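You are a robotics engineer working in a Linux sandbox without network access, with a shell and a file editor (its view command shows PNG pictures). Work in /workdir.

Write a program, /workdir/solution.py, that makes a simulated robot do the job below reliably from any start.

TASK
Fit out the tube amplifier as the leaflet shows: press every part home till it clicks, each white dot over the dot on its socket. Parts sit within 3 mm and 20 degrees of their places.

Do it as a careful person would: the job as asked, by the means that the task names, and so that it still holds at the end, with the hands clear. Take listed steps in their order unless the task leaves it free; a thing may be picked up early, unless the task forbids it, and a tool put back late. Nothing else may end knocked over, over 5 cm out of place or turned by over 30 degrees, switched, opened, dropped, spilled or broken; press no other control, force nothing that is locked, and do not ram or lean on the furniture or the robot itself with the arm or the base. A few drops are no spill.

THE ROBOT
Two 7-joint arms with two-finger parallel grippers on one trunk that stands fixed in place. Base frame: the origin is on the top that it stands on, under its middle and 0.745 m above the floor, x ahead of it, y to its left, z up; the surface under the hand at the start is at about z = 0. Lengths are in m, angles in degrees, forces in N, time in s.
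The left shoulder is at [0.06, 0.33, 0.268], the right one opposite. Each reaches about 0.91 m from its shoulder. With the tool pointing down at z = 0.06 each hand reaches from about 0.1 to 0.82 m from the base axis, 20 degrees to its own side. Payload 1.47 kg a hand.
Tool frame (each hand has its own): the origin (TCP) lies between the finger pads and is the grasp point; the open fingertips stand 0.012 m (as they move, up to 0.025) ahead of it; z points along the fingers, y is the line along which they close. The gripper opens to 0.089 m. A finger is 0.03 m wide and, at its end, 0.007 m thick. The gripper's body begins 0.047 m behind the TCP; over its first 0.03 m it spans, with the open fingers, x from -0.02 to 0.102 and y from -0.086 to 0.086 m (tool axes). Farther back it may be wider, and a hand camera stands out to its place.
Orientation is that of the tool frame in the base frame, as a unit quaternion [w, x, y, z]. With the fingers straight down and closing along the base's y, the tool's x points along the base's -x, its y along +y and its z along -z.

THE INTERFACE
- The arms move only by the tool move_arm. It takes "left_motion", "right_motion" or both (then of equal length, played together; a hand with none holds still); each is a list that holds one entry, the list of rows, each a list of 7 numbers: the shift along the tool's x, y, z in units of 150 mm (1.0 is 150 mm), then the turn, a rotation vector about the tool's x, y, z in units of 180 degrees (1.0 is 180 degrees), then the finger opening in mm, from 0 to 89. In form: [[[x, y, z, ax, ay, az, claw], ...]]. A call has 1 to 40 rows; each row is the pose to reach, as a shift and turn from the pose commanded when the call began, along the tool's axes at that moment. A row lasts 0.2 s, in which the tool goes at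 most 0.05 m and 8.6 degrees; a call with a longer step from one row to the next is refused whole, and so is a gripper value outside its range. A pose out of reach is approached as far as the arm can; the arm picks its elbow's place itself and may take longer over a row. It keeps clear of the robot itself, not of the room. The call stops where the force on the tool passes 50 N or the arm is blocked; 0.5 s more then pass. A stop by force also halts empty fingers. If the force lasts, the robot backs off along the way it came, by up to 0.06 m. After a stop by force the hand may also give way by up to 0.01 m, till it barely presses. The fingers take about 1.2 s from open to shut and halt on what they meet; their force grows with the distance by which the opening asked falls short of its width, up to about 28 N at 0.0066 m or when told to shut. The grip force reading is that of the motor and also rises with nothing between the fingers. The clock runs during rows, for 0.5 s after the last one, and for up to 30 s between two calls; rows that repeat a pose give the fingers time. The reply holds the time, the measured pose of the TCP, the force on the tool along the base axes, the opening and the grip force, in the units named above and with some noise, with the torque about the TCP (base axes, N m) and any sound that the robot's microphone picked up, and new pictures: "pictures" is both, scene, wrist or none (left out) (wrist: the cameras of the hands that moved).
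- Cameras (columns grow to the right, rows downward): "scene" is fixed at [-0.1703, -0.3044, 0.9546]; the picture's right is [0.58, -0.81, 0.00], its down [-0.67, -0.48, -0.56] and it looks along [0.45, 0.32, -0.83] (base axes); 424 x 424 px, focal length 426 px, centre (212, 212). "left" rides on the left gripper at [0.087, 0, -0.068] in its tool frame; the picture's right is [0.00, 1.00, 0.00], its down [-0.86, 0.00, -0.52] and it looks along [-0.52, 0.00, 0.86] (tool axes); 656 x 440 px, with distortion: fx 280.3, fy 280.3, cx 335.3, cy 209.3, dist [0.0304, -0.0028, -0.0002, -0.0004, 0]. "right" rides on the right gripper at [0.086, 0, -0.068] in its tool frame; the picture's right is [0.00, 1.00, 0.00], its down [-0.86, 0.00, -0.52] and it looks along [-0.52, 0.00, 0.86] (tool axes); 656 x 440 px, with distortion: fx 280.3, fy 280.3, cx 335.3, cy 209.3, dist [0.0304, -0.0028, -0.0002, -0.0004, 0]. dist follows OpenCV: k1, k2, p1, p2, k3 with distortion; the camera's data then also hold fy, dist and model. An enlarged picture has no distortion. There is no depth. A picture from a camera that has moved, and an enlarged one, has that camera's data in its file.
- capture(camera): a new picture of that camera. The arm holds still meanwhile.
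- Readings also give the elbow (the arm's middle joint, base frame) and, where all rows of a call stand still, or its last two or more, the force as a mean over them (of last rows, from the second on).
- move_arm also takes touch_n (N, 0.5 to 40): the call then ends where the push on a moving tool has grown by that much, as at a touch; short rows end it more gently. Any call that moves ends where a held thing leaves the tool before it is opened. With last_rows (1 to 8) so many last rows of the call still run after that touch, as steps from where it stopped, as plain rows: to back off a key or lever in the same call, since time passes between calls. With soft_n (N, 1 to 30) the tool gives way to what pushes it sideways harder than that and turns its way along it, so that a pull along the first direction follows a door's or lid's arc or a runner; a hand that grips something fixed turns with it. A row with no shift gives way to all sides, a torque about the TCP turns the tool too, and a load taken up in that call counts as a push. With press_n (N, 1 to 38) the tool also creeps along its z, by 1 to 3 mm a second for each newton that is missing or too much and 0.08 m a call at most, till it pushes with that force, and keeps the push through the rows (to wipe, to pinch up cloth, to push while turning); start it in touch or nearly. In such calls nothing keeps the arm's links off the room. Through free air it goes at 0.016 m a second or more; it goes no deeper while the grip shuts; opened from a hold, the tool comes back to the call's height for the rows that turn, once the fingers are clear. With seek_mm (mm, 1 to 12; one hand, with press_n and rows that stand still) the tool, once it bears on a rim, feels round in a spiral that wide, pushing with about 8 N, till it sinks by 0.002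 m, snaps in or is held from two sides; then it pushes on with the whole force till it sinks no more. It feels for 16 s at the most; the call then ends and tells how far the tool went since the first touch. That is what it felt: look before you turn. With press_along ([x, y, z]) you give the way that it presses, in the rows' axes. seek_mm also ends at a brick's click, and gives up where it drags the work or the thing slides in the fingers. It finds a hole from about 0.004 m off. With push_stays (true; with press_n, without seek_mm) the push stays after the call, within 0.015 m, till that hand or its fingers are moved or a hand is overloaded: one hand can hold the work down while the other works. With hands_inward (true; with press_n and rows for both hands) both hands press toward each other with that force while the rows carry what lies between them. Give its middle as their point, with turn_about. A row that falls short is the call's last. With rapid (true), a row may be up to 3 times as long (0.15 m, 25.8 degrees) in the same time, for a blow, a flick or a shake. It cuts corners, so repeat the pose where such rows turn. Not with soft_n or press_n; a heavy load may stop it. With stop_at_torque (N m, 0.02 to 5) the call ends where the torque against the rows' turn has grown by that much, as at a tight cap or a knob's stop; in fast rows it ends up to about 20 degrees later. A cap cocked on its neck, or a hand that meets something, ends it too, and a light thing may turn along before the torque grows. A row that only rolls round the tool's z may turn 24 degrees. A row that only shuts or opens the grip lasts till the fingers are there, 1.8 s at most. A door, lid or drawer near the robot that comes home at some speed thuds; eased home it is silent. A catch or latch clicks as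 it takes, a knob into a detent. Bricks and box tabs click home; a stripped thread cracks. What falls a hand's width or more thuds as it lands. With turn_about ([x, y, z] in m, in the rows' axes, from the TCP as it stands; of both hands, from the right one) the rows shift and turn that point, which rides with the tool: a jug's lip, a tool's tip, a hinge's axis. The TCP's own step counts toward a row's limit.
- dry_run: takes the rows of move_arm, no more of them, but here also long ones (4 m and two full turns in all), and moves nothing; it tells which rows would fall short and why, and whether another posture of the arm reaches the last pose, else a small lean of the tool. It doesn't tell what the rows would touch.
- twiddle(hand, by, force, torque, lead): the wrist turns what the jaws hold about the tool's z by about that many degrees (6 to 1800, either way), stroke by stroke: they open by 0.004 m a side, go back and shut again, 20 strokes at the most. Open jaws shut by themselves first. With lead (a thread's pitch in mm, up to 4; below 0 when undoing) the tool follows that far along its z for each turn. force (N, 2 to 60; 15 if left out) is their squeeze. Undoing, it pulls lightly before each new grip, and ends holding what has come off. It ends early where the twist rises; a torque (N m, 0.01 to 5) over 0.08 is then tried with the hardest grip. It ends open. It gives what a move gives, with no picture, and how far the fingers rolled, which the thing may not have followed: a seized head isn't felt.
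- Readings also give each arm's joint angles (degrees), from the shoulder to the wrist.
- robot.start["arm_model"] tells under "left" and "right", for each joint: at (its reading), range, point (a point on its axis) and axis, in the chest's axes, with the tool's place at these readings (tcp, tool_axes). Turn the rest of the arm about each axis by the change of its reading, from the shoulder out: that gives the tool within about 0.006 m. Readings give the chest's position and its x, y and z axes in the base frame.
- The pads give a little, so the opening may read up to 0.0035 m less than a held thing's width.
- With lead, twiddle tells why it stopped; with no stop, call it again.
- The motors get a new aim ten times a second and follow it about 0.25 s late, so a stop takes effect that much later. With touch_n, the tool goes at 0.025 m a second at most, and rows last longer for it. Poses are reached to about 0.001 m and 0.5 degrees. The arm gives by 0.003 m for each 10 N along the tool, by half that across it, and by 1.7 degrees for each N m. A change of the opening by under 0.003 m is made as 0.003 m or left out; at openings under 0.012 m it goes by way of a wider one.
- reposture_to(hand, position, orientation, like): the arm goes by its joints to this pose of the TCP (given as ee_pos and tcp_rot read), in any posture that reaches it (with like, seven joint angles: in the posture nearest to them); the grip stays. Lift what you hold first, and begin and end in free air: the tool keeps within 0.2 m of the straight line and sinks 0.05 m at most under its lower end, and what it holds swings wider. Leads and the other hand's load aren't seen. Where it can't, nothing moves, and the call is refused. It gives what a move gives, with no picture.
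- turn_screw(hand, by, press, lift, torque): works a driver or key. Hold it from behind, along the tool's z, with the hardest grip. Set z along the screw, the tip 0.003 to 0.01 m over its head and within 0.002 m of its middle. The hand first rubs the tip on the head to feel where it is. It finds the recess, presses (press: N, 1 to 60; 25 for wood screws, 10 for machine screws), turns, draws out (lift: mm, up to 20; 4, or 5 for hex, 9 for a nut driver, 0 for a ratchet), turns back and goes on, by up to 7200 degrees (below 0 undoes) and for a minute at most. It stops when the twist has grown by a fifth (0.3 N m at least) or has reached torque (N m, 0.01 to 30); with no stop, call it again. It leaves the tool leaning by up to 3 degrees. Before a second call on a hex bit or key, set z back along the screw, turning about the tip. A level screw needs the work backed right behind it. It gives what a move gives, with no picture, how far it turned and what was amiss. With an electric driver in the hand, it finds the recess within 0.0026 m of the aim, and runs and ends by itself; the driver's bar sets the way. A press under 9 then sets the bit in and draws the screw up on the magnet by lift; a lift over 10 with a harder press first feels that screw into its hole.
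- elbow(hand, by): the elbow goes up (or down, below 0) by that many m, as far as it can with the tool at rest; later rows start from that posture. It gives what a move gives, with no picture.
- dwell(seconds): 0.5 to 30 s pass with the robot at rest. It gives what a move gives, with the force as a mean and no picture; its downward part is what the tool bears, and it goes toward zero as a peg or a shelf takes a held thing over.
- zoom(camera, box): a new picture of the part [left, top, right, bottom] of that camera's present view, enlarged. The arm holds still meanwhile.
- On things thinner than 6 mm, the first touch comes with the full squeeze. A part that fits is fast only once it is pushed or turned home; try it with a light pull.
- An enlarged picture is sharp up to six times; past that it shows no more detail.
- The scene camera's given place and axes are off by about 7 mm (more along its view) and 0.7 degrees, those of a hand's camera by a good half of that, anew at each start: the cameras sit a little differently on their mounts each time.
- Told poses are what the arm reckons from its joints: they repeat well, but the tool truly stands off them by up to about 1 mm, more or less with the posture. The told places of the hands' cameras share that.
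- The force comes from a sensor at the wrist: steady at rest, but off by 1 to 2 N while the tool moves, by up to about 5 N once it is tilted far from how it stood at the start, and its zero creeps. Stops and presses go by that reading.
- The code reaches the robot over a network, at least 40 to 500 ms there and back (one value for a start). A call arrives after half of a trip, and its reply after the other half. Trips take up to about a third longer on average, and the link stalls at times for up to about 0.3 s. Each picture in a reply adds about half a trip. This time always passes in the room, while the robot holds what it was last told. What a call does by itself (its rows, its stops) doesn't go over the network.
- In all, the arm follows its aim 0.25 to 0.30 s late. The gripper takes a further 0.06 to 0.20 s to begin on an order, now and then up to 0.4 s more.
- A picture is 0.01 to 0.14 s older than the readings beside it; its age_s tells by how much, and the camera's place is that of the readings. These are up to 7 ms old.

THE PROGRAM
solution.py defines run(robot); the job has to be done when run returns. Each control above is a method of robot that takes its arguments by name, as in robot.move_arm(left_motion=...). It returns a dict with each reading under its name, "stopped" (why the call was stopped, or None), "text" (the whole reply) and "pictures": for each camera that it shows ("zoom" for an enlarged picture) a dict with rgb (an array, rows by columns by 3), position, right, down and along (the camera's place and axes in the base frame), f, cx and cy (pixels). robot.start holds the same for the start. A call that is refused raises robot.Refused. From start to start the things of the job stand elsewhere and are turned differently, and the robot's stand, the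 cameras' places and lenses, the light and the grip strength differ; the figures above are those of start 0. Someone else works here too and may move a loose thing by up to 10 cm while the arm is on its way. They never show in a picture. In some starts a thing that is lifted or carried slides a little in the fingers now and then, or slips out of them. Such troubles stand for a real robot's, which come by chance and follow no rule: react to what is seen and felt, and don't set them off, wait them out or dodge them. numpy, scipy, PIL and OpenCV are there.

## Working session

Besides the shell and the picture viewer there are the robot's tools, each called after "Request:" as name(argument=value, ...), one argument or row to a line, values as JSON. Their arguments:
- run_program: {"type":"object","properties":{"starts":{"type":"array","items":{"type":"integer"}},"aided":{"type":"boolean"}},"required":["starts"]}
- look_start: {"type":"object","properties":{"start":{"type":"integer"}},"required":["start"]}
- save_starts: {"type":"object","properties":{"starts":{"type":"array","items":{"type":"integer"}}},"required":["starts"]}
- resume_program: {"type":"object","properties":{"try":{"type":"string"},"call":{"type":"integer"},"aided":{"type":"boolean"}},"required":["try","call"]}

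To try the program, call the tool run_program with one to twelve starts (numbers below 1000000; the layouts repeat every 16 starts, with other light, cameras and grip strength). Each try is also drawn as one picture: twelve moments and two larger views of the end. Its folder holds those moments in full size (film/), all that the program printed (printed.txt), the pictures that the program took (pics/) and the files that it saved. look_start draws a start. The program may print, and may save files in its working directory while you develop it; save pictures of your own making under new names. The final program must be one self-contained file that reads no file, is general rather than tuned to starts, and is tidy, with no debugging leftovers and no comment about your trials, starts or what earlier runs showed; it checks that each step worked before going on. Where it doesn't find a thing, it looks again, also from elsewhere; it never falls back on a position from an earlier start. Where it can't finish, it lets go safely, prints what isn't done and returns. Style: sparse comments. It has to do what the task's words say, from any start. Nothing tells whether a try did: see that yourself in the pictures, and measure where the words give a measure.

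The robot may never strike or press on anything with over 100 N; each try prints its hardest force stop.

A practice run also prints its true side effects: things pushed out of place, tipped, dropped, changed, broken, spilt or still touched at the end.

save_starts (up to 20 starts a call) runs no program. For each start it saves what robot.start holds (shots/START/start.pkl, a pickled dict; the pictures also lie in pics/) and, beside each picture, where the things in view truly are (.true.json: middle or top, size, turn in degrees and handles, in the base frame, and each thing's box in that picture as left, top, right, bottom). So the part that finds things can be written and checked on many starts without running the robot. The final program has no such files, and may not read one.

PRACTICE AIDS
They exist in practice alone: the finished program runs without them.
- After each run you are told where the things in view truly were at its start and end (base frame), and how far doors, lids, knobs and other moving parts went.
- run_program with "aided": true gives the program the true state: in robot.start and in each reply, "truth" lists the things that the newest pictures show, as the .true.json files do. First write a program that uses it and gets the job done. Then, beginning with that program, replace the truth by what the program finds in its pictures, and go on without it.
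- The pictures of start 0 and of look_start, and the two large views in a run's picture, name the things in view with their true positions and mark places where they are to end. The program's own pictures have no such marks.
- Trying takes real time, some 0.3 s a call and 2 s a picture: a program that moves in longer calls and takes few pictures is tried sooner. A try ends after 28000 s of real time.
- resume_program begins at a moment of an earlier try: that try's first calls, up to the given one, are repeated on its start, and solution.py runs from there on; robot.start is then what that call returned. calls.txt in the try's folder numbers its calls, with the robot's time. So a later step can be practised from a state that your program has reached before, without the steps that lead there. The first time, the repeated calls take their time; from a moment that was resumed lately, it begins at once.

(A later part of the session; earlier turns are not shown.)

```bash
cd /workdir && cat src/a_base.py src/b_arm.py src/c_shapes.py
```

```text
"""Fit out the tube amplifier: find the parts, stand them up between the two hands, press them home."""
import base64
import contextlib
import copy
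import functools
import itertools
import lzma
import re
from dataclasses import dataclass, field, replace

import cv2
import numpy as np
from scipy.linalg import block_diag
from scipy.spatial import ConvexHull
from scipy.spatial.transform import Rotation

X, Y, Z = np.eye(3)
DOWN = np.diag([-1.0, 1.0, -1.0])
OPEN = 0.089


class Setback(Exception):
    """A step did not work out; the caller looks again and retries."""


class Moved(Setback):
    """Things are no longer where they were seen; the whole table has to be looked over."""


def unit(v):
    v = np.asarray(v, float)
    return v / max(np.linalg.norm(v), 1e-12)


def cross(a, b):
    return np.array([a[1] * b[2] - a[2] * b[1], a[2] * b[0] - a[0] * b[2], a[0] * b[1] - a[1] * b[0]])


def rodrigues(w):
    return cv2.Rodrigues(np.asarray(w, float))[0]


def rotvec(R):
    return Rotation.from_matrix(R).as_rotvec()


def turn(axis, degrees):
    return rodrigues(unit(axis) * np.radians(degrees))


def wrap(degrees):
    return (degrees + 180.0) % 360.0 - 180.0


def heading(v):
    return float(np.degrees(np.arctan2(v[1], v[0])))


def level(degrees):
    return np.array([np.cos(np.radians(degrees)), np.sin(np.radians(degrees)), 0.0])


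def angle(a, b):
    return float(np.degrees(np.arccos(np.clip(unit(a) @ unit(b), -1, 1))))


def swing(a, b):
    """Rotation vector of the shortest turn from direction a to direction b."""
    return unit(cross(a, b)) * np.radians(angle(a, b))


def frame(z, x):
    z = unit(z)
    x = unit(x - (x @ z) * z)
    return np.column_stack([x, cross(z, x), z])


def pointing_down(camera_side):
    return frame(-Z, level(camera_side))


@dataclass
class Pose:
    p: np.ndarray = field(default_factory=lambda: np.zeros(3))
    R: np.ndarray = field(default_factory=lambda: np.eye(3))

    def __matmul__(self, other):
        return Pose(self.p + self.R @ other.p, self.R @ other.R)

    def inverse(self):
        return Pose(-self.R.T @ self.p, self.R.T)

    def apply(self, points):
        return np.asarray(points) @ self.R.T + self.p

    def local(self, points):
        return (np.asarray(points) - self.p) @ self.R

    def shifted(self, by):
        return Pose(self.p + by, self.R)

    def advanced(self, by):
        return self.shifted(by * self.axis)

    def rolled(self, degrees):
        return Pose(self.p, self.R @ turn(Z, degrees))

    def gap(self, other):
        return np.linalg.norm(self.p - other.p), np.degrees(np.linalg.norm(rotvec(self.R.T @ other.R)))

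    @property
    def axis(self):
        return self.R[:, 2]


# ---------------------------------------------------------------- arms

class Chain:
    """Kinematics of one arm."""

    def __init__(self, model, chest):
        self.chest = chest
        self.at = np.radians(model["at"])
        self.low, self.high = np.radians(model["range"]).T
        self.points = np.array(model["point"])
        self.axes = np.array([unit(a) for a in model["axis"]])
        self.tool = Pose(np.array(model["tcp"]), np.array(model["tool_axes"]).T)
        self.shoulder = chest.apply(self.points[0])

    def forward(self, q):
        R, p = self.chest.R, self.chest.p
        points, axes = np.empty((7, 3)), np.empty((7, 3))
        for i in range(7):
            points[i], axes[i] = R @ self.points[i] + p, R @ self.axes[i]
            R = R @ rodrigues(self.axes[i] * (q[i] - self.at[i]))
            p = points[i] - R @ self.points[i]
        return Pose(p, R) @ self.tool, points, axes

    def converge(self, q, goal, locked=None):
        """The joint angles near q that put the tool at the goal, or None."""
        for _ in range(25):
            tool, points, axes = self.forward(q)
            error = np.r_[goal.p - tool.p, 0.25 * cv2.Rodrigues(goal.R @ tool.R.T)[0].ravel()]
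            if np.abs(error).max() < 0.001:
                return q
            J = np.vstack([np.cross(axes, tool.p - points).T, 0.25 * axes.T]) * (np.arange(7) != locked)
            move = J.T @ np.linalg.solve(J @ J.T + 1e-4 * np.eye(6), error)
            q = q + move * min(1.0, 0.4 / max(np.abs(move).max(), 1e-9))
        return None

    def solve(self, goal):
        """The posture that has the elbow on top, or as near that as the wrist's range allows."""
        q = np.radians([heading(goal.p - 0.25 * goal.axis - self.shoulder) * self.axes[0, 2], -10, 0, 100, 0, 90, 0])
        tool, _, axes = self.forward(q)
        q[6] = np.radians(heading(tool.R.T @ goal.R[:, 0])) * (axes[6] @ tool.axis)
        q = self.converge(q, goal, locked=2)
        if q is None:
            return None
        wrist = wrap(np.degrees(q[6]))
        q[6] = np.radians(np.clip(wrist, -168, 168))
        return q if abs(wrist) <= 168 else self.converge(q, goal, locked=6)

    def follow(self, q, poses):
        """The posture at the end of a short path that starts from q."""
        for pose in poses:
            q = None if q is None else self.converge(q, pose)
        return q

    def strain(self, q):
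        """Grows as a joint nears its end, the elbow straightens or it swings aside."""
        if q is None:
            return np.inf
        room = np.degrees(np.minimum(q - self.low, self.high - q))
        room[3] = min(room[3] * 2, np.degrees(q[3]) - 20)
        return float(np.sum(np.clip(1 - room / 20, 0, None) ** 2) + q[2] ** 2) if room.min() > 2 else np.inf


def between(a, b, stride=0.04, twist=8.0):
    """Evenly spaced poses that lead from a to b."""
    step = rotvec(a.R.T @ b.R)
    count = int(np.ceil(max(np.linalg.norm(b.p - a.p) / stride, np.degrees(np.linalg.norm(step)) / twist, 1)))
    return [Pose(a.p + t * (b.p - a.p), a.R @ rodrigues(t * step)) for t in np.arange(1, count + 1) / count]


class View:
    """An undistorted picture with its camera."""

    def __init__(self, picture, hand=None, tool=None):
        self.hand, self.tool = hand, tool
        self.rgb = np.ascontiguousarray(picture["rgb"][:, :, :3])
        self.f = float(picture["f"])
        self.centre = np.array([picture["cx"], picture["cy"]], float) - 0.5
        if "dist" in picture:
            K = np.array([[self.f, 0, self.centre[0]], [0, picture.get("fy", self.f), self.centre[1]], [0, 0, 1]])
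            plain = K.copy()
            plain[1, 1] = self.f
            maps = cv2.initUndistortRectifyMap(K, np.asarray(picture["dist"], float), None, plain,
                                               self.rgb.shape[1::-1], cv2.CV_32FC1)
            self.rgb = cv2.remap(self.rgb, *maps, cv2.INTER_CUBIC, borderMode=cv2.BORDER_REPLICATE)
        self.told = Pose(np.array(picture["position"], float),
                         frame(np.array(picture["along"]), np.array(picture["right"])))
        self.pose = self.told
        self.size = np.array(self.rgb.shape[1::-1])

    def project(self, points):
        c = self.pose.local(points)
        return self.centre + self.f * c[..., :2] / np.maximum(c[..., 2:], 1e-3)

    def rays(self, pixels):
        d = (np.asarray(pixels, float) - self.centre) / self.f
        return np.concatenate([d, np.ones(d.shape[:-1] + (1,))], -1) @ self.pose.R.T

    def within(self, frame_):
        """The same picture with its camera given in another frame."""
        view = copy.copy(self)
        view.pose = frame_.inverse() @ self.pose
        return view

    def inside(self, pixels, margin=0):
        return np.all((pixels >= margin) & (pixels <= self.size - 1 - margin), -1)


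class Hand:
    """One arm with its gripper and camera."""

    def __init__(self, robot, name):
        start = robot.start
        self.robot, self.name = robot, name
        self.side = 1 if name == "left" else -1
        self.chain = Chain(start["arm_model"][name],
                           Pose(np.array(start["chest position"]), np.array(start["chest axes"]).T))
        self.asked, self.snapped = OPEN, False
        self.read(start)
        self.aim = self.tool
        self.mount = self.tool.inverse() @ View(start["pictures"][name]).told
        self.trim = Pose()
        self.held = self.grip = self.sight = None

    def read(self, reply):
        w, x, y, z = reply[self.name + "_tcp_rot"]
        self.tool = Pose(np.array(reply[self.name + "_ee_pos"], float), Rotation.from_quat([x, y, z, w]).as_matrix())
        self.q = np.radians(reply[self.name + "_joint angles"])
        self.force = np.array(reply[self.name + "_contact_force"], float)
        self.torque = np.array(reply[self.name + "_moment"], float)
        self.width = float(reply[self.name + "_grip_width"])
        self.snapped |= bool(re.search("heard:.*(snap|click)", reply["text"]))

    def arrive(self, reply, goal):
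        """Take in the reply to a move and tell whether the goal was reached."""
        self.read(reply)
        off, turned = self.tool.gap(goal)
        arrived = not reply["stopped"] and off < 0.012 and turned < 3
        self.aim = goal if arrived else self.tool
        return arrived

    def move(self, goal, opening=None, stride=0.03, **options):
        """One straight move; tells whether it got to the goal."""
        poses = between(self.aim, goal, max(stride, self.aim.gap(goal)[0] / 38))
        steps = [self.aim.inverse() @ pose for pose in poses + [goal] * (len(poses) > 1)]
        self.asked = self.asked if opening is None else float(np.clip(opening, 0, OPEN))
        rows = [[*map(float, step.p / 0.15), *map(float, rotvec(step.R) / np.pi), 1000 * self.asked] for step in steps]
        return self.arrive(self.robot.move_arm(**{self.name + "_motion": [rows]}, **options), goal)

    def go(self, goal, opening=None):
        if not self.move(goal, opening) or self.tool.gap(goal)[0] > 0.004:
            self.aim = self.tool
            raise Setback(f"the {self.name} hand stopped short")

    def feel(self, goal, force, stride=0.002):
        """Move straight to the goal or till the push grows by force; tells whether something was met."""
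        return not self.move(goal, stride=stride, touch_n=force)

    def jaws(self, opening):
        self.move(self.aim, opening)

    def swing_to(self, goal, posture):
        """Go by the joints; tells whether the robot accepted the way."""
        x, y, z, w = Rotation.from_matrix(goal.R).as_quat().tolist()
        try:
            reply = self.robot.reposture_to(hand=self.name, position=goal.p.tolist(), orientation=[w, x, y, z],
                                            like=np.degrees(posture).tolist())
        except self.robot.Refused:
            return False
        if not self.arrive(reply, goal):
            raise Setback(f"the {self.name} hand stopped on its way")
        return True

    def roll_to(self, wrist):
        """Turn the last joint alone to that angle."""
        posture = np.r_[self.q[:6], np.radians(wrist)]
        tool, _, axes = self.chain.forward(self.q)
        if not self.swing_to(self.aim.rolled((wrist - np.degrees(self.q[6])) * (axes[6] @ tool.axis)), posture):
            raise Setback(f"the {self.name} hand cannot roll here")

    def effort(self, *poses):
        """The cost of going to the first pose and on through the others."""
        q = self.chain.solve(poses[0])
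        if q is None:
            return np.inf
        return max(self.chain.strain(self.chain.follow(q, [pose])) for pose in poses) + np.abs(q - self.q).max() / 8

    def camera_at(self, eye, target, side):
        """Tool pose that puts the camera at eye, on the given side of the tool, with target clear of the fingers."""
        sight = frame(target - eye, cross(Z, -level(side)))
        return Pose(np.asarray(eye, float), sight @ turn(X, -12)) @ self.mount.inverse()

    def capture(self):
        view = View(self.robot.capture(camera=self.name)["pictures"][self.name], self.name, self.tool)
        view.pose = view.told @ self.trim
        return study(view)


# ---------------------------------------------------------------- shapes

ROOM, BOARD, RACK, DECK, COIL, SHEET, SOCKET, FINGER = range(8)


def lathe(profile, sides=32):
    around = np.linspace(0, 2 * np.pi, sides, endpoint=False)
    return np.array([[r * np.cos(a), r * np.sin(a), s] for s, r in profile for a in around])


class Turned:
    """A round body made of convex pieces, each a list of (height over the foot, radius) in mm."""

    def __init__(self, label, *pieces, at=(0, 0)):
        self.label, self.at = label, np.array([*at, 0.0])
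        pieces = [np.array(piece, float) / 1000 for piece in pieces]
        self.meshes = [lathe(piece) + self.at for piece in pieces]
        self.profile = np.vstack(pieces)
        self.length, self.radius = self.profile.max(0)
        self.corners = self.at + list(itertools.product(*[(-self.radius, self.radius)] * 2, self.profile[[0, -1], 0]))

    def radius_at(self, s):
        return np.interp(s, *self.profile.T)

    def distance(self, points):
        s, r = points[..., 2], np.hypot(points[..., 0] - self.at[0], points[..., 1] - self.at[1])
        radial, axial = r - self.radius_at(s), np.maximum(self.profile[0, 0] - s, s - self.length)
        return np.hypot(np.maximum(radial, 0), np.maximum(axial, 0)) + np.minimum(np.maximum(radial, axial), 0)


class Box:
    def __init__(self, label, middle, half, R=np.eye(3)):
        self.label, self.pose, self.half = label, Pose(np.array(middle, float), R), np.array(half, float)
        self.corners = self.pose.apply(np.array(list(itertools.product((-1, 1), repeat=3))) * self.half)
        self.meshes = [self.corners]

    def distance(self, points):
        d = np.abs(self.pose.local(points)) - self.half
        return np.linalg.norm(np.maximum(d, 0), axis=-1) + np.minimum(d.max(-1), 0)


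class Hull:
    def __init__(self, corners):
        self.label, self.corners = ROOM, np.array(corners, float)
        self.planes = np.unique(ConvexHull(self.corners).equations.round(6), axis=0)

    def distance(self, points):
        return (points @ self.planes[:, :3].T + self.planes[:, 3]).max(-1)


class Kind(Turned):
    """A sort of part. Gripped from above, the fingertips come down to `reach`; from the side, to one of `waists`.
    On its way in, its foot can first meet something at the height `rim`, and it ends at `home`."""

    def __init__(self, label, name, *pieces, reach, rim=0.054, home=0.046, waists=(), dot=None):
        super().__init__(label, *pieces)
        self.name, self.reach, self.rim, self.home, self.waists, self.dot = name, reach, rim, home, waists, dot


RECTIFIER = Kind(8, "rectifier tube", [(0, 9.3), (10, 9.3)], [(10, 15.5), (28, 15.5)],
                 [(28, 14), (60, 19), (65, 19.4), (70, 19), (89, 12.3)], [(89, 12.3), (100, 10.5), (106, 3.5)],
                 reach=0.057, waists=(0.024, 0.016, 0.034), dot=0.020)
POWER = Kind(9, "power tube", [(0, 9.3), (10, 9.3)], [(10, 15.5), (30, 15.5)],
             [(30, 14.2), (83, 14.2), (89, 11.7), (93, 7.2), (95, 2)],
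             reach=0.060, waists=(0.024, 0.016, 0.032, 0.048), dot=0.020)
CAPACITOR = Kind(10, "capacitor", [(0, 9.3), (10, 9.3)], [(10, 15.5), (22, 16), (69.5, 16), (71, 14.5)],
                 reach=0.050, waists=(0.028, 0.020, 0.012, 0.036), dot=0.016)
SMALL = Kind(11, "small tube", [(0, 6.7), (8.5, 6.7)], [(8.5, 9.3), (10, 10.4), (45.5, 10.4), (53, 5.5), (57, 1)],
             reach=0.031, waists=(0.012, 0.007, 0.017))
SHIELD = Kind(12, "shield", [(0, 14), (62, 14), (64, 12)], reach=0.040, rim=0.104, home=0.043,
              waists=(0.020, 0.012, 0.004, 0.028))
KNOB = Kind(13, "knob", [(0, 12.3), (14, 12.3), (17, 10.5)], reach=0.003, rim=0.058)
JEWEL = Kind(14, "pilot jewel", [(0, 9.5), (10, 9.5), (15, 7.3), (18, 4)], reach=0.003)
KINDS = [RECTIFIER, POWER, CAPACITOR, SMALL, SHIELD, KNOB, JEWEL]

OCTAL = [(x, 0.008) for x in (0, 0.056, -0.056, 0.108, -0.108)] + [(0.110, -0.044), (-0.110, -0.044)]
NOVAL = [(x, -0.040) for x in (0, 0.055, -0.055)]
SHAFTS = [(x, -0.082) for x in (0, 0.055, -0.055)]
LAMP = [(0.110, -0.085)]

CHASSIS = ([Box(DECK, [0, 0, 0.021], [0.135, 0.105, 0.021])]
           + [Turned(SOCKET, [(42, 17), (54, 17)], at=at) for at in OCTAL]
           + [Turned(SOCKET, [(42, 11.3), (54, 11.3)], at=at) for at in NOVAL]
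           + [Turned(SOCKET, [(42, 6.4), (45, 6.4)], [(45, 3), (58, 3)], at=at) for at in SHAFTS]
           + [Turned(SOCKET, [(42, 9), (45, 9)], [(45, 5), (54, 5)], at=at) for at in LAMP]
           + [Box(COIL, [x, 0.072, 0.042 + high - 0.004 * bell], [wide - 0.007 * bell, 0.017 + 0.01 * bell, high - 0.004 * bell])
              for x, wide, high in ((-0.091, 0.031, 0.029), (0, 0.038, 0.038), (0.091, 0.031, 0.029)) for bell in (0, 1)])
PLANK = Box(BOARD, [0, 0, 0.005], [0.135, 0.14, 0.005])
TUBE_BOARD = [PLANK, Box(RACK, [0, 0.085, 0.016], [0.124, 0.023, 0.006]), Box(RACK, [0, 0, 0.016], [0.11, 0.023, 0.006])]
SMALL_BOARD = [PLANK, Box(RACK, [0, 0.085, 0.016], [0.105, 0.018, 0.006])]
PEDESTAL = [Turned(ROOM, [(0, 64), (25, 64), (30, 52), (330, 60)])]
LEAN = turn(X, -28)
LEAFLET = [Box(SHEET, np.array([0, -0.0965, 0]) + LEAN @ [0, 0.001, 0.15], [0.21, 0.001, 0.15], LEAN)]
LEAFLET.append(Hull([*LEAFLET[0].corners, [-0.21, 0.0965, 0], [0.21, 0.0965, 0]]))
LEAFLET_FOOT = [Box(SHEET, [0, -0.0765, 0], [0.215, 0.02, 0.002])]


def fingertip(opening):
    """How far the fingertips stand ahead of the TCP; they swing on links."""
    return np.sqrt(0.055 ** 2 - (opening / 2 - 0.009) ** 2) - 0.030


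def gripper(opening):
    """Eight-cornered pieces in the tool frame: three for each finger, then body, wrist, plug and camera."""
    def link(half, *corners):
        return np.array([[x, y, z] for x in (-half, half) for y, z in corners])

    def block(*faces):
        return np.array([[x, y, z] for z, back, front, half in faces for x in (back, front) for y in (-half, half)])

    h, t = opening / 2, fingertip(opening)
    finger = [link(0.015, (h, t), (h + 0.007, t), (h, t - 0.036), (h + 0.011, t - 0.036)),
              link(0.014, (h + 0.001, t - 0.036), (h + 0.012, t - 0.036), (h + 0.004, t - 0.052), (h + 0.034, t - 0.056)),
              link(0.012, (h + 0.004, t - 0.052), (h + 0.038, t - 0.056), (0.014, -0.076), (h / 2 + 0.046, -0.098))]
    return finger + [piece * [1, -1, 1] for piece in finger] + [
        block((-0.047, -0.022, 0.022, 0.036), (-0.1, -0.037, 0.037, 0.052)),
        block((-0.1, -0.037, 0.037, 0.052), (-0.27, -0.048, 0.048, 0.048)),
        block((-0.08, -0.056, -0.03, 0.014), (-0.12, -0.056, -0.03, 0.014)),
        block((-0.056, 0.06, 0.102, 0.023), (-0.105, 0.06, 0.102, 0.023))]


def along(foot, axis):
    axis = unit(axis)
    return Pose(np.asarray(foot, float), frame(axis, X if abs(axis[0]) < 0.8 else Y))


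def outline(meshes, pose, view, spacing=3.0):
    """Points on the silhouette of a union of convex meshes, in its own frame, with outward picture normals."""
    hulls = []
    for mesh in meshes:
        pixels = view.project(pose.apply(mesh))
        order = cv2.convexHull(pixels.astype(np.float32), clockwise=False, returnPoints=False).ravel()
        hulls.append((mesh[order], pixels[order]))
    points, normals = [], []
    for i, (corners, pixels) in enumerate(hulls):
        edges = np.roll(pixels, -1, 0) - pixels
        lengths = np.linalg.norm(edges, axis=1) + 1e-9
        ends = np.cumsum(lengths)
        marks = np.arange(spacing / 2, ends[-1], max(spacing, ends[-1] / 150))
        k = np.searchsorted(ends, marks)
        t = 1 - (ends[k] - marks) / lengths[k]
        at = pixels[k] + t[:, None] * edges[k]
        free = view.inside(at, 2)
        for j, (_, other) in enumerate(hulls):
            if j != i:
                side = np.roll(other, -1, 0) - other
                side = side / (np.linalg.norm(side, axis=1, keepdims=True) + 1e-9)
                d = at[:, None] - other
                free &= (d[..., 0] * side[:, 1] - d[..., 1] * side[:, 0]).max(1) > 1.0
        points.append((corners[k] + t[:, None] * (np.roll(corners, -1, 0) - corners)[k])[free])
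        normals.append((edges[k, ::-1] * [1, -1] / lengths[k, None])[free])
    return np.vstack(points), np.vstack(normals)


def sample(image, pixels):
    flat = pixels.reshape(-1, 2).astype(np.float32)
    pad = -len(flat) % 256
    grid = np.vstack([flat, np.zeros((pad + 256, 2), np.float32)]).reshape(-1, 256, 2)
    values = cv2.remap(image, grid, None, cv2.INTER_LINEAR, borderMode=cv2.BORDER_REPLICATE)
    return values.reshape((-1,) + image.shape[2:])[:len(flat)].reshape(pixels.shape[:-1] + image.shape[2:])
```

```bash
cd /workdir && cat src/d_sight.py
```

```text
# ---------------------------------------------------------------- sight

class Net:
    """A small U-Net. For every second pixel it gives the odds of each label, the way to the middle of the part
    that shows there, and how far up that part it is (-1 at the foot, 1 at the top)."""

    def __init__(self):
        data, self.layers = lzma.decompress(base64.b85decode("".join(WEIGHTS.split()))), []
        while data:
            taps, fed, made = data[:3]
            numbers = np.frombuffer(data, np.float32, 1 + made, 3)
            weights = np.frombuffer(data, np.int8, taps * fed * made, 3 + numbers.nbytes)
            self.layers.append((weights.reshape(taps, fed, made).astype(np.float32) * numbers[0], numbers[1:]))
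            data = data[3 + numbers.nbytes + weights.nbytes:]

    @staticmethod
    def convolve(x, layer):
        (weights, bias), (high, wide, deep) = layer, x.shape
        if len(weights) == 1:
            return (x.reshape(-1, deep) @ weights[0] + bias).reshape(high, wide, -1)
        flat = np.pad(x, ((1, 2), (1, 1), (0, 0))).reshape(-1, deep)
        y = np.tile(bias, (high * (wide + 2), 1))
        for first in range(0, len(y), 512):
            block = y[first:first + 512]
            for tap, w in enumerate(weights):
                at = first + tap // 3 * (wide + 2) + tap % 3
                block += flat[at:at + len(block)] @ w
        return y.reshape(high, wide + 2, -1)[:, :wide]

    def __call__(self, rgb):
        high, wide = rgb.shape[:2]
        x = np.pad(np.sqrt(rgb.astype(np.float32)) / 4 - np.float32(2.6),
                   ((0, -high % 32), (0, -wide % 32), (0, 0)), "reflect")
        layers, skips = iter(self.layers), []
        for depth in (1, 1, 2, 1, 1):
            h, w = x.shape[0] // 2, x.shape[1] // 2
            x = x.reshape(h, 2, w, 2, -1).transpose(0, 2, 1, 3, 4).reshape(h, w, -1)
            x = np.maximum(self.convolve(x, next(layers)), 0)
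            for _ in range(depth):
                x = np.maximum(x + self.convolve(x, next(layers)), 0)
            skips.append(x)
        for skip in skips[-2::-1]:
            x = np.maximum(skip + self.convolve(x, next(layers)).repeat(2, 0).repeat(2, 1), 0)
            x = np.maximum(x + self.convolve(x, next(layers)), 0)
        out = self.convolve(x, next(layers))[:high // 2, :wide // 2]
        odds = np.exp(np.maximum(out[..., :-3] - out[..., :-3].max(-1, keepdims=True), -30))
        return odds / odds.sum(-1, keepdims=True), 16 * out[..., -3:-1], np.clip(out[..., -1], -1, 1)


@dataclass(eq=False)
class Spot:
    """A part as it shows in one picture."""
    view: View
    odds: np.ndarray
    middle: np.ndarray
    worth: float


@functools.lru_cache(None)
def network():
    return Net()


def study(view):
    """Label the picture and gather the pixels that point to the same middle into spots."""
    odds, ways, heights = network()(view.rgb)
    view.odds, view.spots = np.round(255 * np.dstack([odds, heights / 2 + 0.5])).astype(np.uint8), []
    rows, columns = np.nonzero(odds[..., FINGER + 1:].sum(-1) > 0.6)
    pixels = 2 * np.c_[columns, rows] + 0.5
    middles = np.clip(pixels + ways[rows, columns], 0, view.size - 1)
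    cells, votes = tuple((middles[:, ::-1] // 2).astype(int).T), np.zeros(odds.shape[:2], np.float32)
    np.add.at(votes, cells, 1)
    groups = cv2.connectedComponents(np.uint8(cv2.GaussianBlur(votes, (0, 0), 1.5) > 0.9))[1][cells]
    for group in np.unique(groups[groups > 0]):
        mine = groups == group
        worth = min(1.0, mine.sum() / 50) * (1 if view.inside(pixels[mine], 3).all() else 0.4)
        view.spots.append(Spot(view, odds[rows[mine], columns[mine], FINGER + 1:].mean(0), middles[mine].mean(0), worth))
    return view


def odds_at(view, pixels):
    return sample(view.odds, (pixels - 0.5) / 2) / np.float32(255)


@dataclass(eq=False)
class Thing:
    """Shapes at a pose. Fixtures only slide and turn on the table; a part may lie any way."""
    shapes: list
    pose: Pose
    matched: int = 0
    seen: int = 0

    @property
    def kind(self):
        return self.shapes[0] if isinstance(self.shapes[0], Kind) else None

    @property
    def middle(self):
        return self.pose.apply(Z * self.kind.length / 2) if self.kind else self.pose.p

    @property
    def ends(self):
        return self.pose.apply([[0, 0, 0], [0, 0, self.kind.length]])

    @property
    def support(self):
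        return self.matched / (self.seen + 1)

    @property
    def tilt(self):
        return angle(self.pose.axis, Z)

    def distance(self, points):
        return np.min([shape.distance(self.pose.local(points)) for shape in self.shapes], 0)

    def freedom(self):
        """The shifts and turns about its middle that a fit may make, each scaled by how far it may be off."""
        if not self.kind:
            return np.eye(6)[:, [0, 1, 5]] * [0.005, 0.005, 0.03]
        return block_diag(0.005 * np.eye(3), 0.25 * self.pose.R[:, :2])

    def nudge(self, twist):
        R, middle = rodrigues(twist[3:]), self.middle
        self.pose = Pose(middle + twist[:3] + R @ (self.pose.p - middle), R @ self.pose.R)


def meeting(origins, directions):
    """The point nearest to all the given rays."""
    across = np.array([np.eye(3) - np.outer(unit(d), unit(d)) for d in directions])
    return np.linalg.solve(across.sum(0) + 1e-9 * np.eye(3), np.einsum("nij,nj->i", across, origins))


def find_parts(views):
    """Parts that show in at least two of the pictures."""
    spots = [spot for view in views for spot in view.spots]
    if not spots:
        return []
    eyes = np.array([spot.view.pose.p for spot in spots])
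    rays = np.array([unit(spot.view.rays(spot.middle)) for spot in spots])
    odds = np.array([spot.odds for spot in spots])
    owner = np.array([views.index(spot.view) for spot in spots])
    worth = np.array([spot.worth for spot in spots])
    alike, guesses = odds @ odds.T > 0.15, []
    for i, j in zip(*np.nonzero(np.triu(alike) & (owner[:, None] != owner) & (rays @ rays.T < 0.99))):
        point = meeting(eyes[[i, j]], rays[[i, j]])
        miss = np.linalg.norm(np.cross(point - eyes, rays), axis=1)
        if max(miss[i], miss[j]) < 0.01 and -0.005 < point[2] < 0.125:
            guesses.append(worth * (alike[i] & alike[j]) * np.clip(1 - (miss / 0.016) ** 2, 0, None))
    parts, guesses = [], np.array(guesses).reshape(-1, len(spots))
    while len(guesses) and guesses.sum(1).max() > 0.8:
        votes = guesses[guesses.sum(1).argmax()].copy()
        guesses[:, votes > 0] = 0
        group = [max(np.nonzero(owner == k)[0], key=votes.__getitem__) for k in set(owner[votes > 0])]
        if len(group) > 1:
            parts.append(part_from([spots[i] for i in group], votes[group]))
    return parts


def likeness(kind, middles, axes, views):
    """How well a part at each of these places would explain the pictures; 1 for a perfect side view."""
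    heights = np.linspace(0.05, 0.95, 10) * kind.length
    radii, total = kind.radius_at(heights), 0.0
    for view in views:
        toward = view.pose.p - middles
        facing = np.sum(toward * axes, 1, keepdims=True) / np.linalg.norm(toward, axis=-1, keepdims=True)
        aside = np.cross(axes, toward + 1e-6)
        aside /= np.linalg.norm(aside, axis=1, keepdims=True)
        front = np.cross(aside, axes)
        flank = [(s, r * (np.sqrt(1 - k * k) * front + k * aside)) for s, r in zip(heights, radii) for k in (-0.7, 0, 0.7)]
        end = np.where(facing > 0, kind.length, 0), np.where(facing > 0, radii[-1], radii[0])
        face = [(end[0], 0.6 * end[1] * way) for way in (front, -front, aside, -aside)]
        up = np.array([s / kind.length + 0 * facing for s, _ in flank + face])
        pixels = view.project(middles + (up - 0.5) * kind.length * axes + np.array([out for _, out in flank + face]))
        area = np.array([np.sqrt(np.abs(1 - facing[:, 0] ** 2)) / 30] * 30
                        + [np.abs(facing[:, 0]) * kind.radius * 0.4 / kind.length] * 4)
        odds = odds_at(view, pixels)
        match = odds[..., FINGER + 1:-1].sum(-1) * 0.3 + odds[..., kind.label] * 0.7
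        score = match * (1 - np.abs(odds[..., -1] - up[..., 0])) - odds[..., :DECK].sum(-1)
        total = total + np.sum(score * area * view.inside(pixels), 0)
    return total / len(views)


def part_from(spots, weights):
    """The kind and lie of part that best explains the spots."""
    views = [spots[i].view for i in np.argsort(-weights)[:5]]
    middle = meeting([spot.view.pose.p for spot in spots], [spot.view.rays(spot.middle) for spot in spots])
    kind = KINDS[int(np.argmax(weights @ [spot.odds for spot in spots]))]
    rise = np.linspace(-1, 1, 500)
    axes = np.array([np.sqrt(1 - z * z) * level(137.508 * i) + z * Z for i, z in enumerate(rise)])
    axis = axes[likeness(kind, middle + 0 * axes, axes, views).argmax()]
    middles = middle + np.outer(np.linspace(-0.3, 0.3, 13) * kind.length, axis)
    middle = middles[likeness(kind, middles, axis + 0 * middles, views).argmax()]
    return Thing([kind], along(middle - axis * kind.length / 2, axis))


def sense(part, views):
    """How much better the part explains the pictures than it would the other way round."""
    this, other = likeness(part.kind, np.array([part.middle] * 2), np.outer([1, -1], part.pose.axis), views)
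    return (this - other) * len(views)


def edges(thing, view, reach):
    """Outline points, their picture normals, how far off the labels change there, and how many points find no edge."""
    found, missed = [], 0
    steps = np.arange(-reach, reach + 0.5)
    for shape in thing.shapes:
        corners = view.pose.local(thing.pose.apply(shape.corners))
        if shape.label in (ROOM, COIL) or corners[:, 2].min() < 0.02:
            continue
        pixels = view.centre + view.f * corners[:, :2] / corners[:, 2:]
        if np.any(pixels.max(0) < 0) or np.any(pixels.min(0) > view.size):
            continue
        points, normals = outline(shape.meshes, thing.pose, view)
        points = thing.pose.apply(points)
        odds = odds_at(view, view.project(points)[:, None] + steps[:, None] * normals[:, None])
        own, ground = odds[..., shape.label], odds[..., :min(shape.label, FINGER)].sum(-1)
        lead, plain = own - ground, own + ground > 0.6
        crossing = (lead[:, :-1] > 0) & (lead[:, 1:] <= 0) & plain[:, :-1] & plain[:, 1:]
        offs = np.where(crossing, steps[:-1] + lead[:, :-1] / np.maximum(-np.diff(lead), 1e-6), np.inf)
        off = offs[np.arange(len(offs)), np.abs(offs).argmin(1)]
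        missed += np.sum(plain.all(1) & (np.abs(off) > 2.5))
        found.append(np.c_[points, normals, off][np.isfinite(off)])
    found = np.vstack(found + [np.zeros((0, 6))])
    return found[:, :3], found[:, 3:5], found[:, 5], missed


def fit(things, views, reaches=(8, 5, 3, 3), slack=None):
    """Move the things till their outlines lie on the labels' edges.

    With slack (shift, turn) each hand's camera may also move on its mount; those moves are returned."""
    hands = sorted({view.hand for view in views}) if slack else []
    trims, loose = {hand: Pose() for hand in hands}, np.repeat(slack or (0, 0), 3)
    starts = np.cumsum([0] + [thing.freedom().shape[1] for thing in things] + [6] * len(hands))
    moved = np.zeros(starts[-1])
    for reach in reaches:
        H, g = np.eye(len(moved)), -moved
        for k, thing in enumerate(things):
            thing.matched = thing.seen = 0
            for view in views:
                points, normals, off, missed = edges(thing, view, reach)
                thing.matched += np.sum(np.abs(off) <= 2.5)
                thing.seen += np.sum(np.abs(off) <= 2.5) + missed
                c = view.pose.local(points)
                slope = view.f / c[:, 2:] * np.c_[normals, -np.sum(normals * c[:, :2], 1) / c[:, 2]]
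                pull = slope @ view.pose.R.T
                J = np.c_[pull, np.cross(points - thing.middle, pull)] @ thing.freedom()
                at = np.arange(starts[k], starts[k + 1])
                if slack:
                    J = np.c_[J, -np.c_[slope, np.cross(c, slope)] * loose]
                    at = np.r_[at, starts[len(things) + hands.index(view.hand)] + np.arange(6)]
                weight = (0.5 if thing.kind else 0.2) / (1 + (off / (0.4 * reach)) ** 2)
                H[np.ix_(at, at)] += J.T @ (weight[:, None] * J)
                g[at] += J.T @ (weight * off)
        step = np.linalg.solve(H, g)
        moved += step
        steps = np.split(step, starts[1:-1])
        for thing, mine in zip(things, steps):
            thing.nudge(thing.freedom() @ mine)
        for hand, mine in zip(hands, steps[len(things):]):
            change = Pose(mine[:3] * loose[:3], rodrigues(mine[3:] * loose[3:]))
            trims[hand] = trims[hand] @ change
            for view in views:
                view.pose = view.pose @ change if view.hand == hand else view.pose
    return trims


def locate(shapes, views, yaws, taken=()):
    """The pose at which a plan of the shapes best matches the labels, laid out on the table."""
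    cell = 0.005
    grid = np.stack(np.meshgrid(np.arange(0, 0.8, cell), np.arange(-0.75, 0.85, cell), [0.0]), -1)[:, :, 0]
    free = np.ones(grid.shape[:2], bool)
    for thing in taken:
        free &= thing.shapes[0].distance(thing.pose.local(grid + Z * 0.005)) > 0
    labels = sorted({shape.label for shape in shapes} - {ROOM})
    maps = []
    for label in labels:
        height = np.median([shape.corners[:, 2].max() for shape in shapes if shape.label == label])
        total, count = np.zeros((2,) + grid.shape[:2], np.float32)
        for view in views:
            pixels = view.project(grid + Z * height)
            seen = view.inside(pixels) & free
            odds = odds_at(view, pixels[seen])
            total[seen] += odds[:, label]
            count[seen] += 1 - odds[:, FINGER:].sum(1)
        maps.append(total / (count + 0.3))
    best = -np.inf, None
    for yaw in yaws:
        R, plan = turn(Z, yaw), np.zeros((97, 97), np.uint8)
        for shape in shapes:
            hull = cv2.convexHull((((np.vstack(shape.meshes) @ R.T)[:, :2] / cell + 48) * 16).astype(np.int32))
            cv2.fillConvexPoly(plan, hull, shape.label, shift=4)
        around = cv2.dilate(plan, np.ones((9, 9), np.uint8)) > 0
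        score = sum(cv2.filter2D(odds, -1, np.float32((plan == label) - 0.5 * (around & (plan != label))),
                                 borderType=cv2.BORDER_CONSTANT) for label, odds in zip(labels, maps))
        _, most, _, (column, row) = cv2.minMaxLoc(score)
        if most > best[0]:
            best = most, Pose(grid[row, column], R)
    return best[1]


def best_of(things, views):
    fit(things, views, (14, 8, 5))
    return max(things, key=lambda thing: thing.matched * thing.support ** 2)


def find_fixtures(views):
    """The chassis, the two boards and the leaflet."""
    found = [Thing(CHASSIS, locate(CHASSIS, views, range(0, 360, 5)))]
    for _ in range(2):
        plank = locate([PLANK], views, range(0, 90, 5), found)
        found.append(best_of([Thing(board, plank.rolled(90 * quarter))
                              for board in (TUBE_BOARD, SMALL_BOARD) for quarter in range(4)], views))
    foot = locate(LEAFLET_FOOT, views, range(-130, -49, 4))
    found.append(best_of([Thing(LEAFLET, foot @ Pose(X * shift)) for shift in np.arange(-0.2, 0.21, 0.025)], views))
    return found


def find_dot(part, views):
    """The turn about the part's axis at which its white dot lies, and how clearly it shows.

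    Glare keeps its place in the picture while the part rolls, so the dot has to show in every picture that faces it."""
    kind, bearings = part.kind, np.arange(0, 360, 3)
    outward = np.array([level(bearing) for bearing in bearings])
    heights = kind.dot + np.arange(-0.008, 0.0081, 0.001)
    surface = part.pose.apply(np.array([kind.radius_at(kind.dot) * outward + Z * s for s in heights]))
    marks = []
    for view in views:
        toward = view.pose.p - surface[8]
        facing = np.sum(outward @ part.pose.R.T * toward, 1) / np.linalg.norm(toward, axis=1)
        white = sample(view.rgb, view.project(surface)).min(-1).astype(np.float32)
        white = cv2.blur(np.hstack([white] * 3), (7, 3))[:, len(bearings):-len(bearings)]
        around = np.maximum(np.roll(white, 8, 1), np.roll(white, -8, 1))
        marks.append(np.where(facing > 0.35, (white - around)[5:12].max(0), np.nan))
    score = np.nan_to_num(np.fmin.reduce(marks))
    weights = np.clip(score - 0.5 * score.max(), 0, None) * (np.abs(wrap(bearings - bearings[score.argmax()])) < 20)
    rival = score[np.abs(wrap(bearings - bearings[score.argmax()])) > 25].max()
    return heading(weights @ outward), score.max() - max(rival, 0)


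def settle(part, views):
    """Turn the part end for end if that suits the pictures better, and fit it finely."""
    if sense(part, views) < 0:
        part.pose = along(part.ends[1], -part.pose.axis)
    fit([part], views, (5, 3, 3))
```

```bash
cd /workdir && cat src/e_grips.py src/f_bench.py
```

```text
# ---------------------------------------------------------------- grips

CROWN, WAIST, SHIFT = "crown", "waist", "shift"


@functools.lru_cache(None)
def skin(millimetres):
    """Points all over the gripper at that opening, closest on the fingertips."""
    points = []
    for piece in gripper(min(millimetres / 1000, OPEN)):
        corners, spacing = piece.reshape(2, 2, 2, 3), 0.005 if piece[:, 2].max() > 0 else 0.011
        counts = [2 + int(np.linalg.norm(np.diff(corners, axis=k), axis=-1).max() / spacing) for k in range(3)]
        grid = np.einsum("ia,jb,kc,abcd->ijkd", *[np.linspace([1, 0], [0, 1], n) for n in counts], corners)
        outer = np.ones(counts, bool)
        outer[1:-1, 1:-1, 1:-1] = False
        points.append(grid[outer])
    return np.vstack(points)


def body(opening, held=None):
    """Points on the gripper and on what it holds, in the tool frame."""
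    points = skin(round(1000 * opening))
    if held is None:
        return points
    heights = np.linspace(0, held.kind.length, 12)
    return np.vstack([points, held.pose.apply(lathe(zip(heights, held.kind.radius_at(heights)), 12))])


def gripper_at(tool, opening):
    return Thing([Hull(piece) for piece in gripper(opening)], tool)


class Clutter:
    """Things to keep clear of, with the table under them."""

    def __init__(self, things, table=0.0):
        self.table = table
        self.shapes = [(thing.pose, shape) for thing in things for shape in thing.shapes]
        corners = [pose.apply(shape.corners) for pose, shape in self.shapes]
        self.low, self.high = (np.reshape([end(c, 0) for c in corners], (-1, 3)) for end in (np.min, np.max))

    def distances(self, points, enough):
        least = np.minimum(points[:, 2] - self.table, enough)
        low, high = self.low - enough, self.high + enough
        for i in np.nonzero(np.all((low < points.max(0)) & (high > points.min(0)), 1))[0]:
            near = np.nonzero(np.all((points > low[i]) & (points < high[i]), 1))[0]
            pose, shape = self.shapes[i]
            least[near] = np.minimum(least[near], shape.distance(pose.local(points[near])))
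        return least

    def clearance(self, points, poses, enough=0.01):
        least = enough
        for pose in poses:
            least = min(least, self.distances(pose.apply(points), enough).min())
            if least < 0:
                break
        return least


def tightness(clearance, wanted=0.004):
    return np.inf if clearance < 0.0008 else 4 * max(0.0, 1 - clearance / wanted) ** 2


def cheapest(options, surcharge, limit=np.inf):
    """Of (cost, option) pairs, the one that is cheapest with its surcharge, which is only reckoned where it matters."""
    best, choice = limit, None
    for cost, option in sorted(options, key=lambda pair: pair[0]):
        if cost >= best:
            break
        total = cost + surcharge(option)
        if total < best:
            best, choice = total, option
    return best, choice


@dataclass
class Grip:
    """A tool pose in the part's frame. CROWN serves to press it home, WAIST to hand it over, SHIFT to lay it elsewhere."""
    cost: float
    use: str
    tool: Pose
    width: float
    opening: float

    def approach(self, part):
        tool = part @ self.tool
        return [tool.advanced(-back) for back in (0.003, 0.01, 0.02, 0.035, 0.06)]


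def with_openings(cost, use, tool, width):
    return [Grip(cost + extra, use, tool, width, width + play)
            for play, extra in ((0.016, 0), (0.01, 0.3), (0.006, 1.2)) if width + play <= OPEN]


def crown_grips(kind, yaws):
    for (short, cost), yaw in itertools.product(((0, 0), (0.003, 0.7)), yaws):
        tip = kind.reach + short
        width = 2 * kind.radius_at(np.linspace(tip, tip + 0.036, 19)).max()
        yield from with_openings(cost, CROWN, Pose(Z * (tip + fingertip(width)), pointing_down(yaw)), width)


def side_grips(kind, use, waists, pitches, rolls):
    """Grips across the part, from its +x side. Pitches lean the hand toward its top, rolls round it; all carry costs."""
    heights = np.arange(0.0005, kind.length, 0.001)
    radii = kind.radius_at(heights)
    bites = {0.009: 0, 0.006: 0.05, 0.004: 0.25, 0.0028: 0.7, 0.001: 0.9, -0.001: 1.1}
    for waist, pitch, bite in itertools.product(waists, pitches, bites):
        cos, sin = level(pitch)[:2]
        across, deep = cos * (heights - waist), bite + sin * (heights - waist)
        padded = (np.abs(across) < 0.015) & (deep > 0.002)
        width = 2 * radii[padded].max(initial=0)
        hold = np.sum(np.minimum(deep / 0.005, 1)[padded & (radii > width / 2 - 0.0015)])
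        if hold < 3:
            continue
        cost = waists[waist] + pitches[pitch] + bites[bite] + 6 / hold + 2 * (width < 1.5 * kind.radius)
        for roll, flip in itertools.product(rolls, (1, -1)):
            R = frame(-cos * level(roll) - sin * Z, flip * (sin * level(roll) - cos * Z))
            tool = Pose(Z * waist, R).advanced(bite - fingertip(width))
            yield from with_openings(cost + rolls[roll] + 0.6 * (use == WAIST and flip < 0), use, tool, width)


def end_grips(kind):
    """Grips from end to end, for a part with no room at its sides."""
    for roll, aside, bite, flip in itertools.product((0, 15, -15, 30, -30), (0, 0.005, -0.005, 0.009, -0.009),
                                                     (0.008, 0.005), (1, -1)):
        R = frame(-level(roll), flip * level(roll + 90))
        tool = Pose(Z * kind.length / 2 + aside * R[:, 0], R).advanced(bite - fingertip(kind.length))
        yield from with_openings(3 + 0.02 * abs(roll) + 60 * abs(aside) + 0.004 / bite, SHIFT, tool, kind.length)


@functools.lru_cache(None)
def grips_for(kind, upright):
    """All ways to take up a part whose +x side faces up, with the corners of the fingertips and each approach."""
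    def leans(cost, *angles):
        return {sign * lean: cost * lean for lean in angles for sign in (1, -1)}

    grips = list(crown_grips(kind, range(0, 360, 15))) if upright else []
    if not kind.waists:
        pitches = {pitch: 3 + max(0, 30 - pitch) / 10 for pitch in (-60, -30, 0, 12, 22, 30, 40, 60, 75, 90)}
        rolls = leans(0.001, 0, 12, 25, 45, 68, 90, 112, 135, 158, 180)
        grips += side_grips(kind, SHIFT, dict.fromkeys((0.004, 0.008, 0.012), 0), pitches, rolls)
    elif not upright:
        waists = {waist: 0.2 * rank for rank, waist in enumerate(kind.waists)}
        grips += side_grips(kind, WAIST, waists, leans(0.015, 0, 12, 25), leans(0.02, 0, 7, 15, 25, 38))
        waists = {waist: 3 + 15 * abs(waist - kind.length / 2) for waist in np.linspace(-0.006, kind.length + 0.002, 8)}
        grips += side_grips(kind, SHIFT, waists, leans(0.015, 0, 20, 40), leans(0.02, 0, 10, 22))
        grips += end_grips(kind)
    corners = np.array(list(itertools.product(np.linspace(-0.015, 0.015, 4), (-0.007, -1e-6, 1e-6, 0.007))))
    tips = np.array([g.tool.apply(np.c_[corners + np.sign(corners) * [0, g.opening / 2], [fingertip(g.width)] * 16])
                     for g in grips])
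    return grips, tips, np.array([grip.tool.axis for grip in grips])


def crown_beside(kind, giver, width):
    """Grips on the crown that stay clear of a hand on the waist; giver is that hand's pose in the part's frame."""
    other = Clutter([gripper_at(giver, width), gripper_at(giver, width + 0.016)], table=-1)
    for quarter in range(4):
        options = [(grip.cost, grip) for grip in crown_grips(kind, [heading(giver.axis) + 90 * quarter])]
        cost, grip = cheapest(options, lambda g: tightness(other.clearance(body(g.opening), g.approach(Pose())), 0.007))
        if grip:
            yield cost + 0.5 * (quarter % 2 == 0), grip


def best_grip(part, others, reach=lambda poses: 0.0):
    """The grip with the best hold that has room, can be handed on and is in reach. Turns the part's x upward."""
    part.pose = part.pose.rolled(heading(part.pose.R[2]))
    grips, tips, ways = grips_for(part.kind, part.tilt < 15)
    clutter, handovers = Clutter(others), {}
    ways = ways @ part.pose.R.T
    steep = np.nonzero(ways[:, 2] < -0.68)[0]
    tips, ways = part.pose.apply(tips[steep]), ways[steep]
    under, beside = (clutter.distances((tips - back * ways[:, None]).reshape(-1, 3), 0.005).reshape(-1, 16).min(1)
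                     for back in (0, 0.003))
    options = [(grips[i].cost + tightness(room) / 2 + 0.7 * (1 + way[2]) + 0.2 * (gap < 0.002), grips[i])
               for i, gap, room, way in zip(steep, under, beside, ways) if gap > 0.0002]

    def surcharge(grip):
        cost = tightness(clutter.clearance(body(grip.opening), grip.approach(part.pose), 0.005)) / 2
        if cost < np.inf and grip.use == WAIST:
            key = tuple(np.round([grip.tool.p[2], *grip.tool.R[2]], 3))
            if key not in handovers:
                handovers[key] = min([c for c, _ in crown_beside(part.kind, grip.tool, grip.width)] + [np.inf])
            cost += handovers[key]
        return cost + reach(grip.approach(part.pose)) if cost < np.inf else cost

    return cheapest(options, surcharge, 12)


# ---------------------------------------------------------------- the bench

@dataclass(eq=False)
class Seat:
    kind: Kind
    at: tuple
    done: bool = False
    tries: int = 0


class Bench:
    """What is known of the table and the things on it."""

    def __init__(self, hands):
        self.pedestals = [Thing(PEDESTAL, Pose(hand.chain.shoulder * [1, 1, 0])) for hand in hands]
        self.fixtures, self.loose = [], []
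        order = ((RECTIFIER, OCTAL[:1]), (POWER, OCTAL[1:5]), (CAPACITOR, OCTAL[5:]), (SMALL, NOVAL), (SHIELD, NOVAL),
                 (KNOB, SHAFTS), (JEWEL, LAMP))
        self.seats = [Seat(kind, at) for kind, places in order for at in places]

    @property
    def chassis(self):
        return self.fixtures[0]

    def home(self, seat):
        """The pose of a part that is pressed home; its x, the side of the dot, faces the front."""
        return self.chassis.pose @ Pose(np.array([*seat.at, seat.kind.home]), frame(Z, -Y))

    def fitted(self):
        return [Thing([seat.kind], self.home(seat)) for seat in self.seats if seat.done]

    def things(self):
        return self.pedestals + self.fixtures + self.fitted() + self.loose

    def lacking(self):
        return sum(max(0, sum(seat.kind is kind and not seat.done for seat in self.seats)
                       - sum(part.kind is kind for part in self.loose)) for kind in KINDS)

    def parts_in(self, views):
        """The loose parts that the pictures bear out."""
        fitted, parts = self.fitted(), []
        found = [part for part in find_parts(views)
                 if not any(other.distance(part.middle) < 0.004 for other in fitted)]
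        fit(found, views, (10, 8, 5))
        for part in found:
            settle(part, views)
        for part in sorted(found, key=lambda part: -part.matched * part.support):
            if (part.support > 0.5 and part.matched > 25 and self.borne(part)
                    and all(other.distance(part.middle) > 0.003 for other in parts + fitted)):
                parts.append(part)
        return parts

    def borne(self, part):
        """Whether the part rests on something, not in the air or under the table."""
        rim = part.pose.apply(np.vstack(part.kind.meshes))
        return -0.008 < Clutter(self.pedestals + self.fixtures + self.fitted()).distances(rim, 0.04).min() < 0.03

    def update(self, views, spot):
        """Take in close pictures of a spot: parts that came, went or moved."""
        fresh = self.parts_in(views)
        for old in list(self.loose):
            twin = next((part for part in fresh if old.distance(part.middle) < 0.003), None)
            near = np.linalg.norm((old.middle - spot)[:2])
            if twin and near > 0.15 and twin.kind is old.kind:
                fresh.remove(twin)
            elif twin or near < 0.01 or likeness(old.kind, old.middle[None], old.pose.axis[None], views)[0] < -0.3:
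                self.loose.remove(old)
        self.loose += fresh

    def floors(self):
        """A test for footprints: the height of the table or board under one that is level and bare, else None."""
        clutter = Clutter(self.things(), table=-1)
        corners = np.vstack([thing.pose.apply(thing.shapes[0].corners) for thing in self.fixtures])
        surely_table = ConvexHull(corners[corners[:, 2] < 0.02, :2]).equations

        def floor(points):
            for height in (2 * PLANK.half[2], 0.0):
                above, below = (clutter.distances(points * [1, 1, 0] + Z * (height + d), 0.01) for d in (0.009, -0.002))
                borne = below.max() < 0 if height else np.max(points[:, :2] @ surely_table[:, :2].T + surely_table[:, 2]) < 0
                if borne and above.min() > 0.008:
                    return height
            return None

        return floor
```

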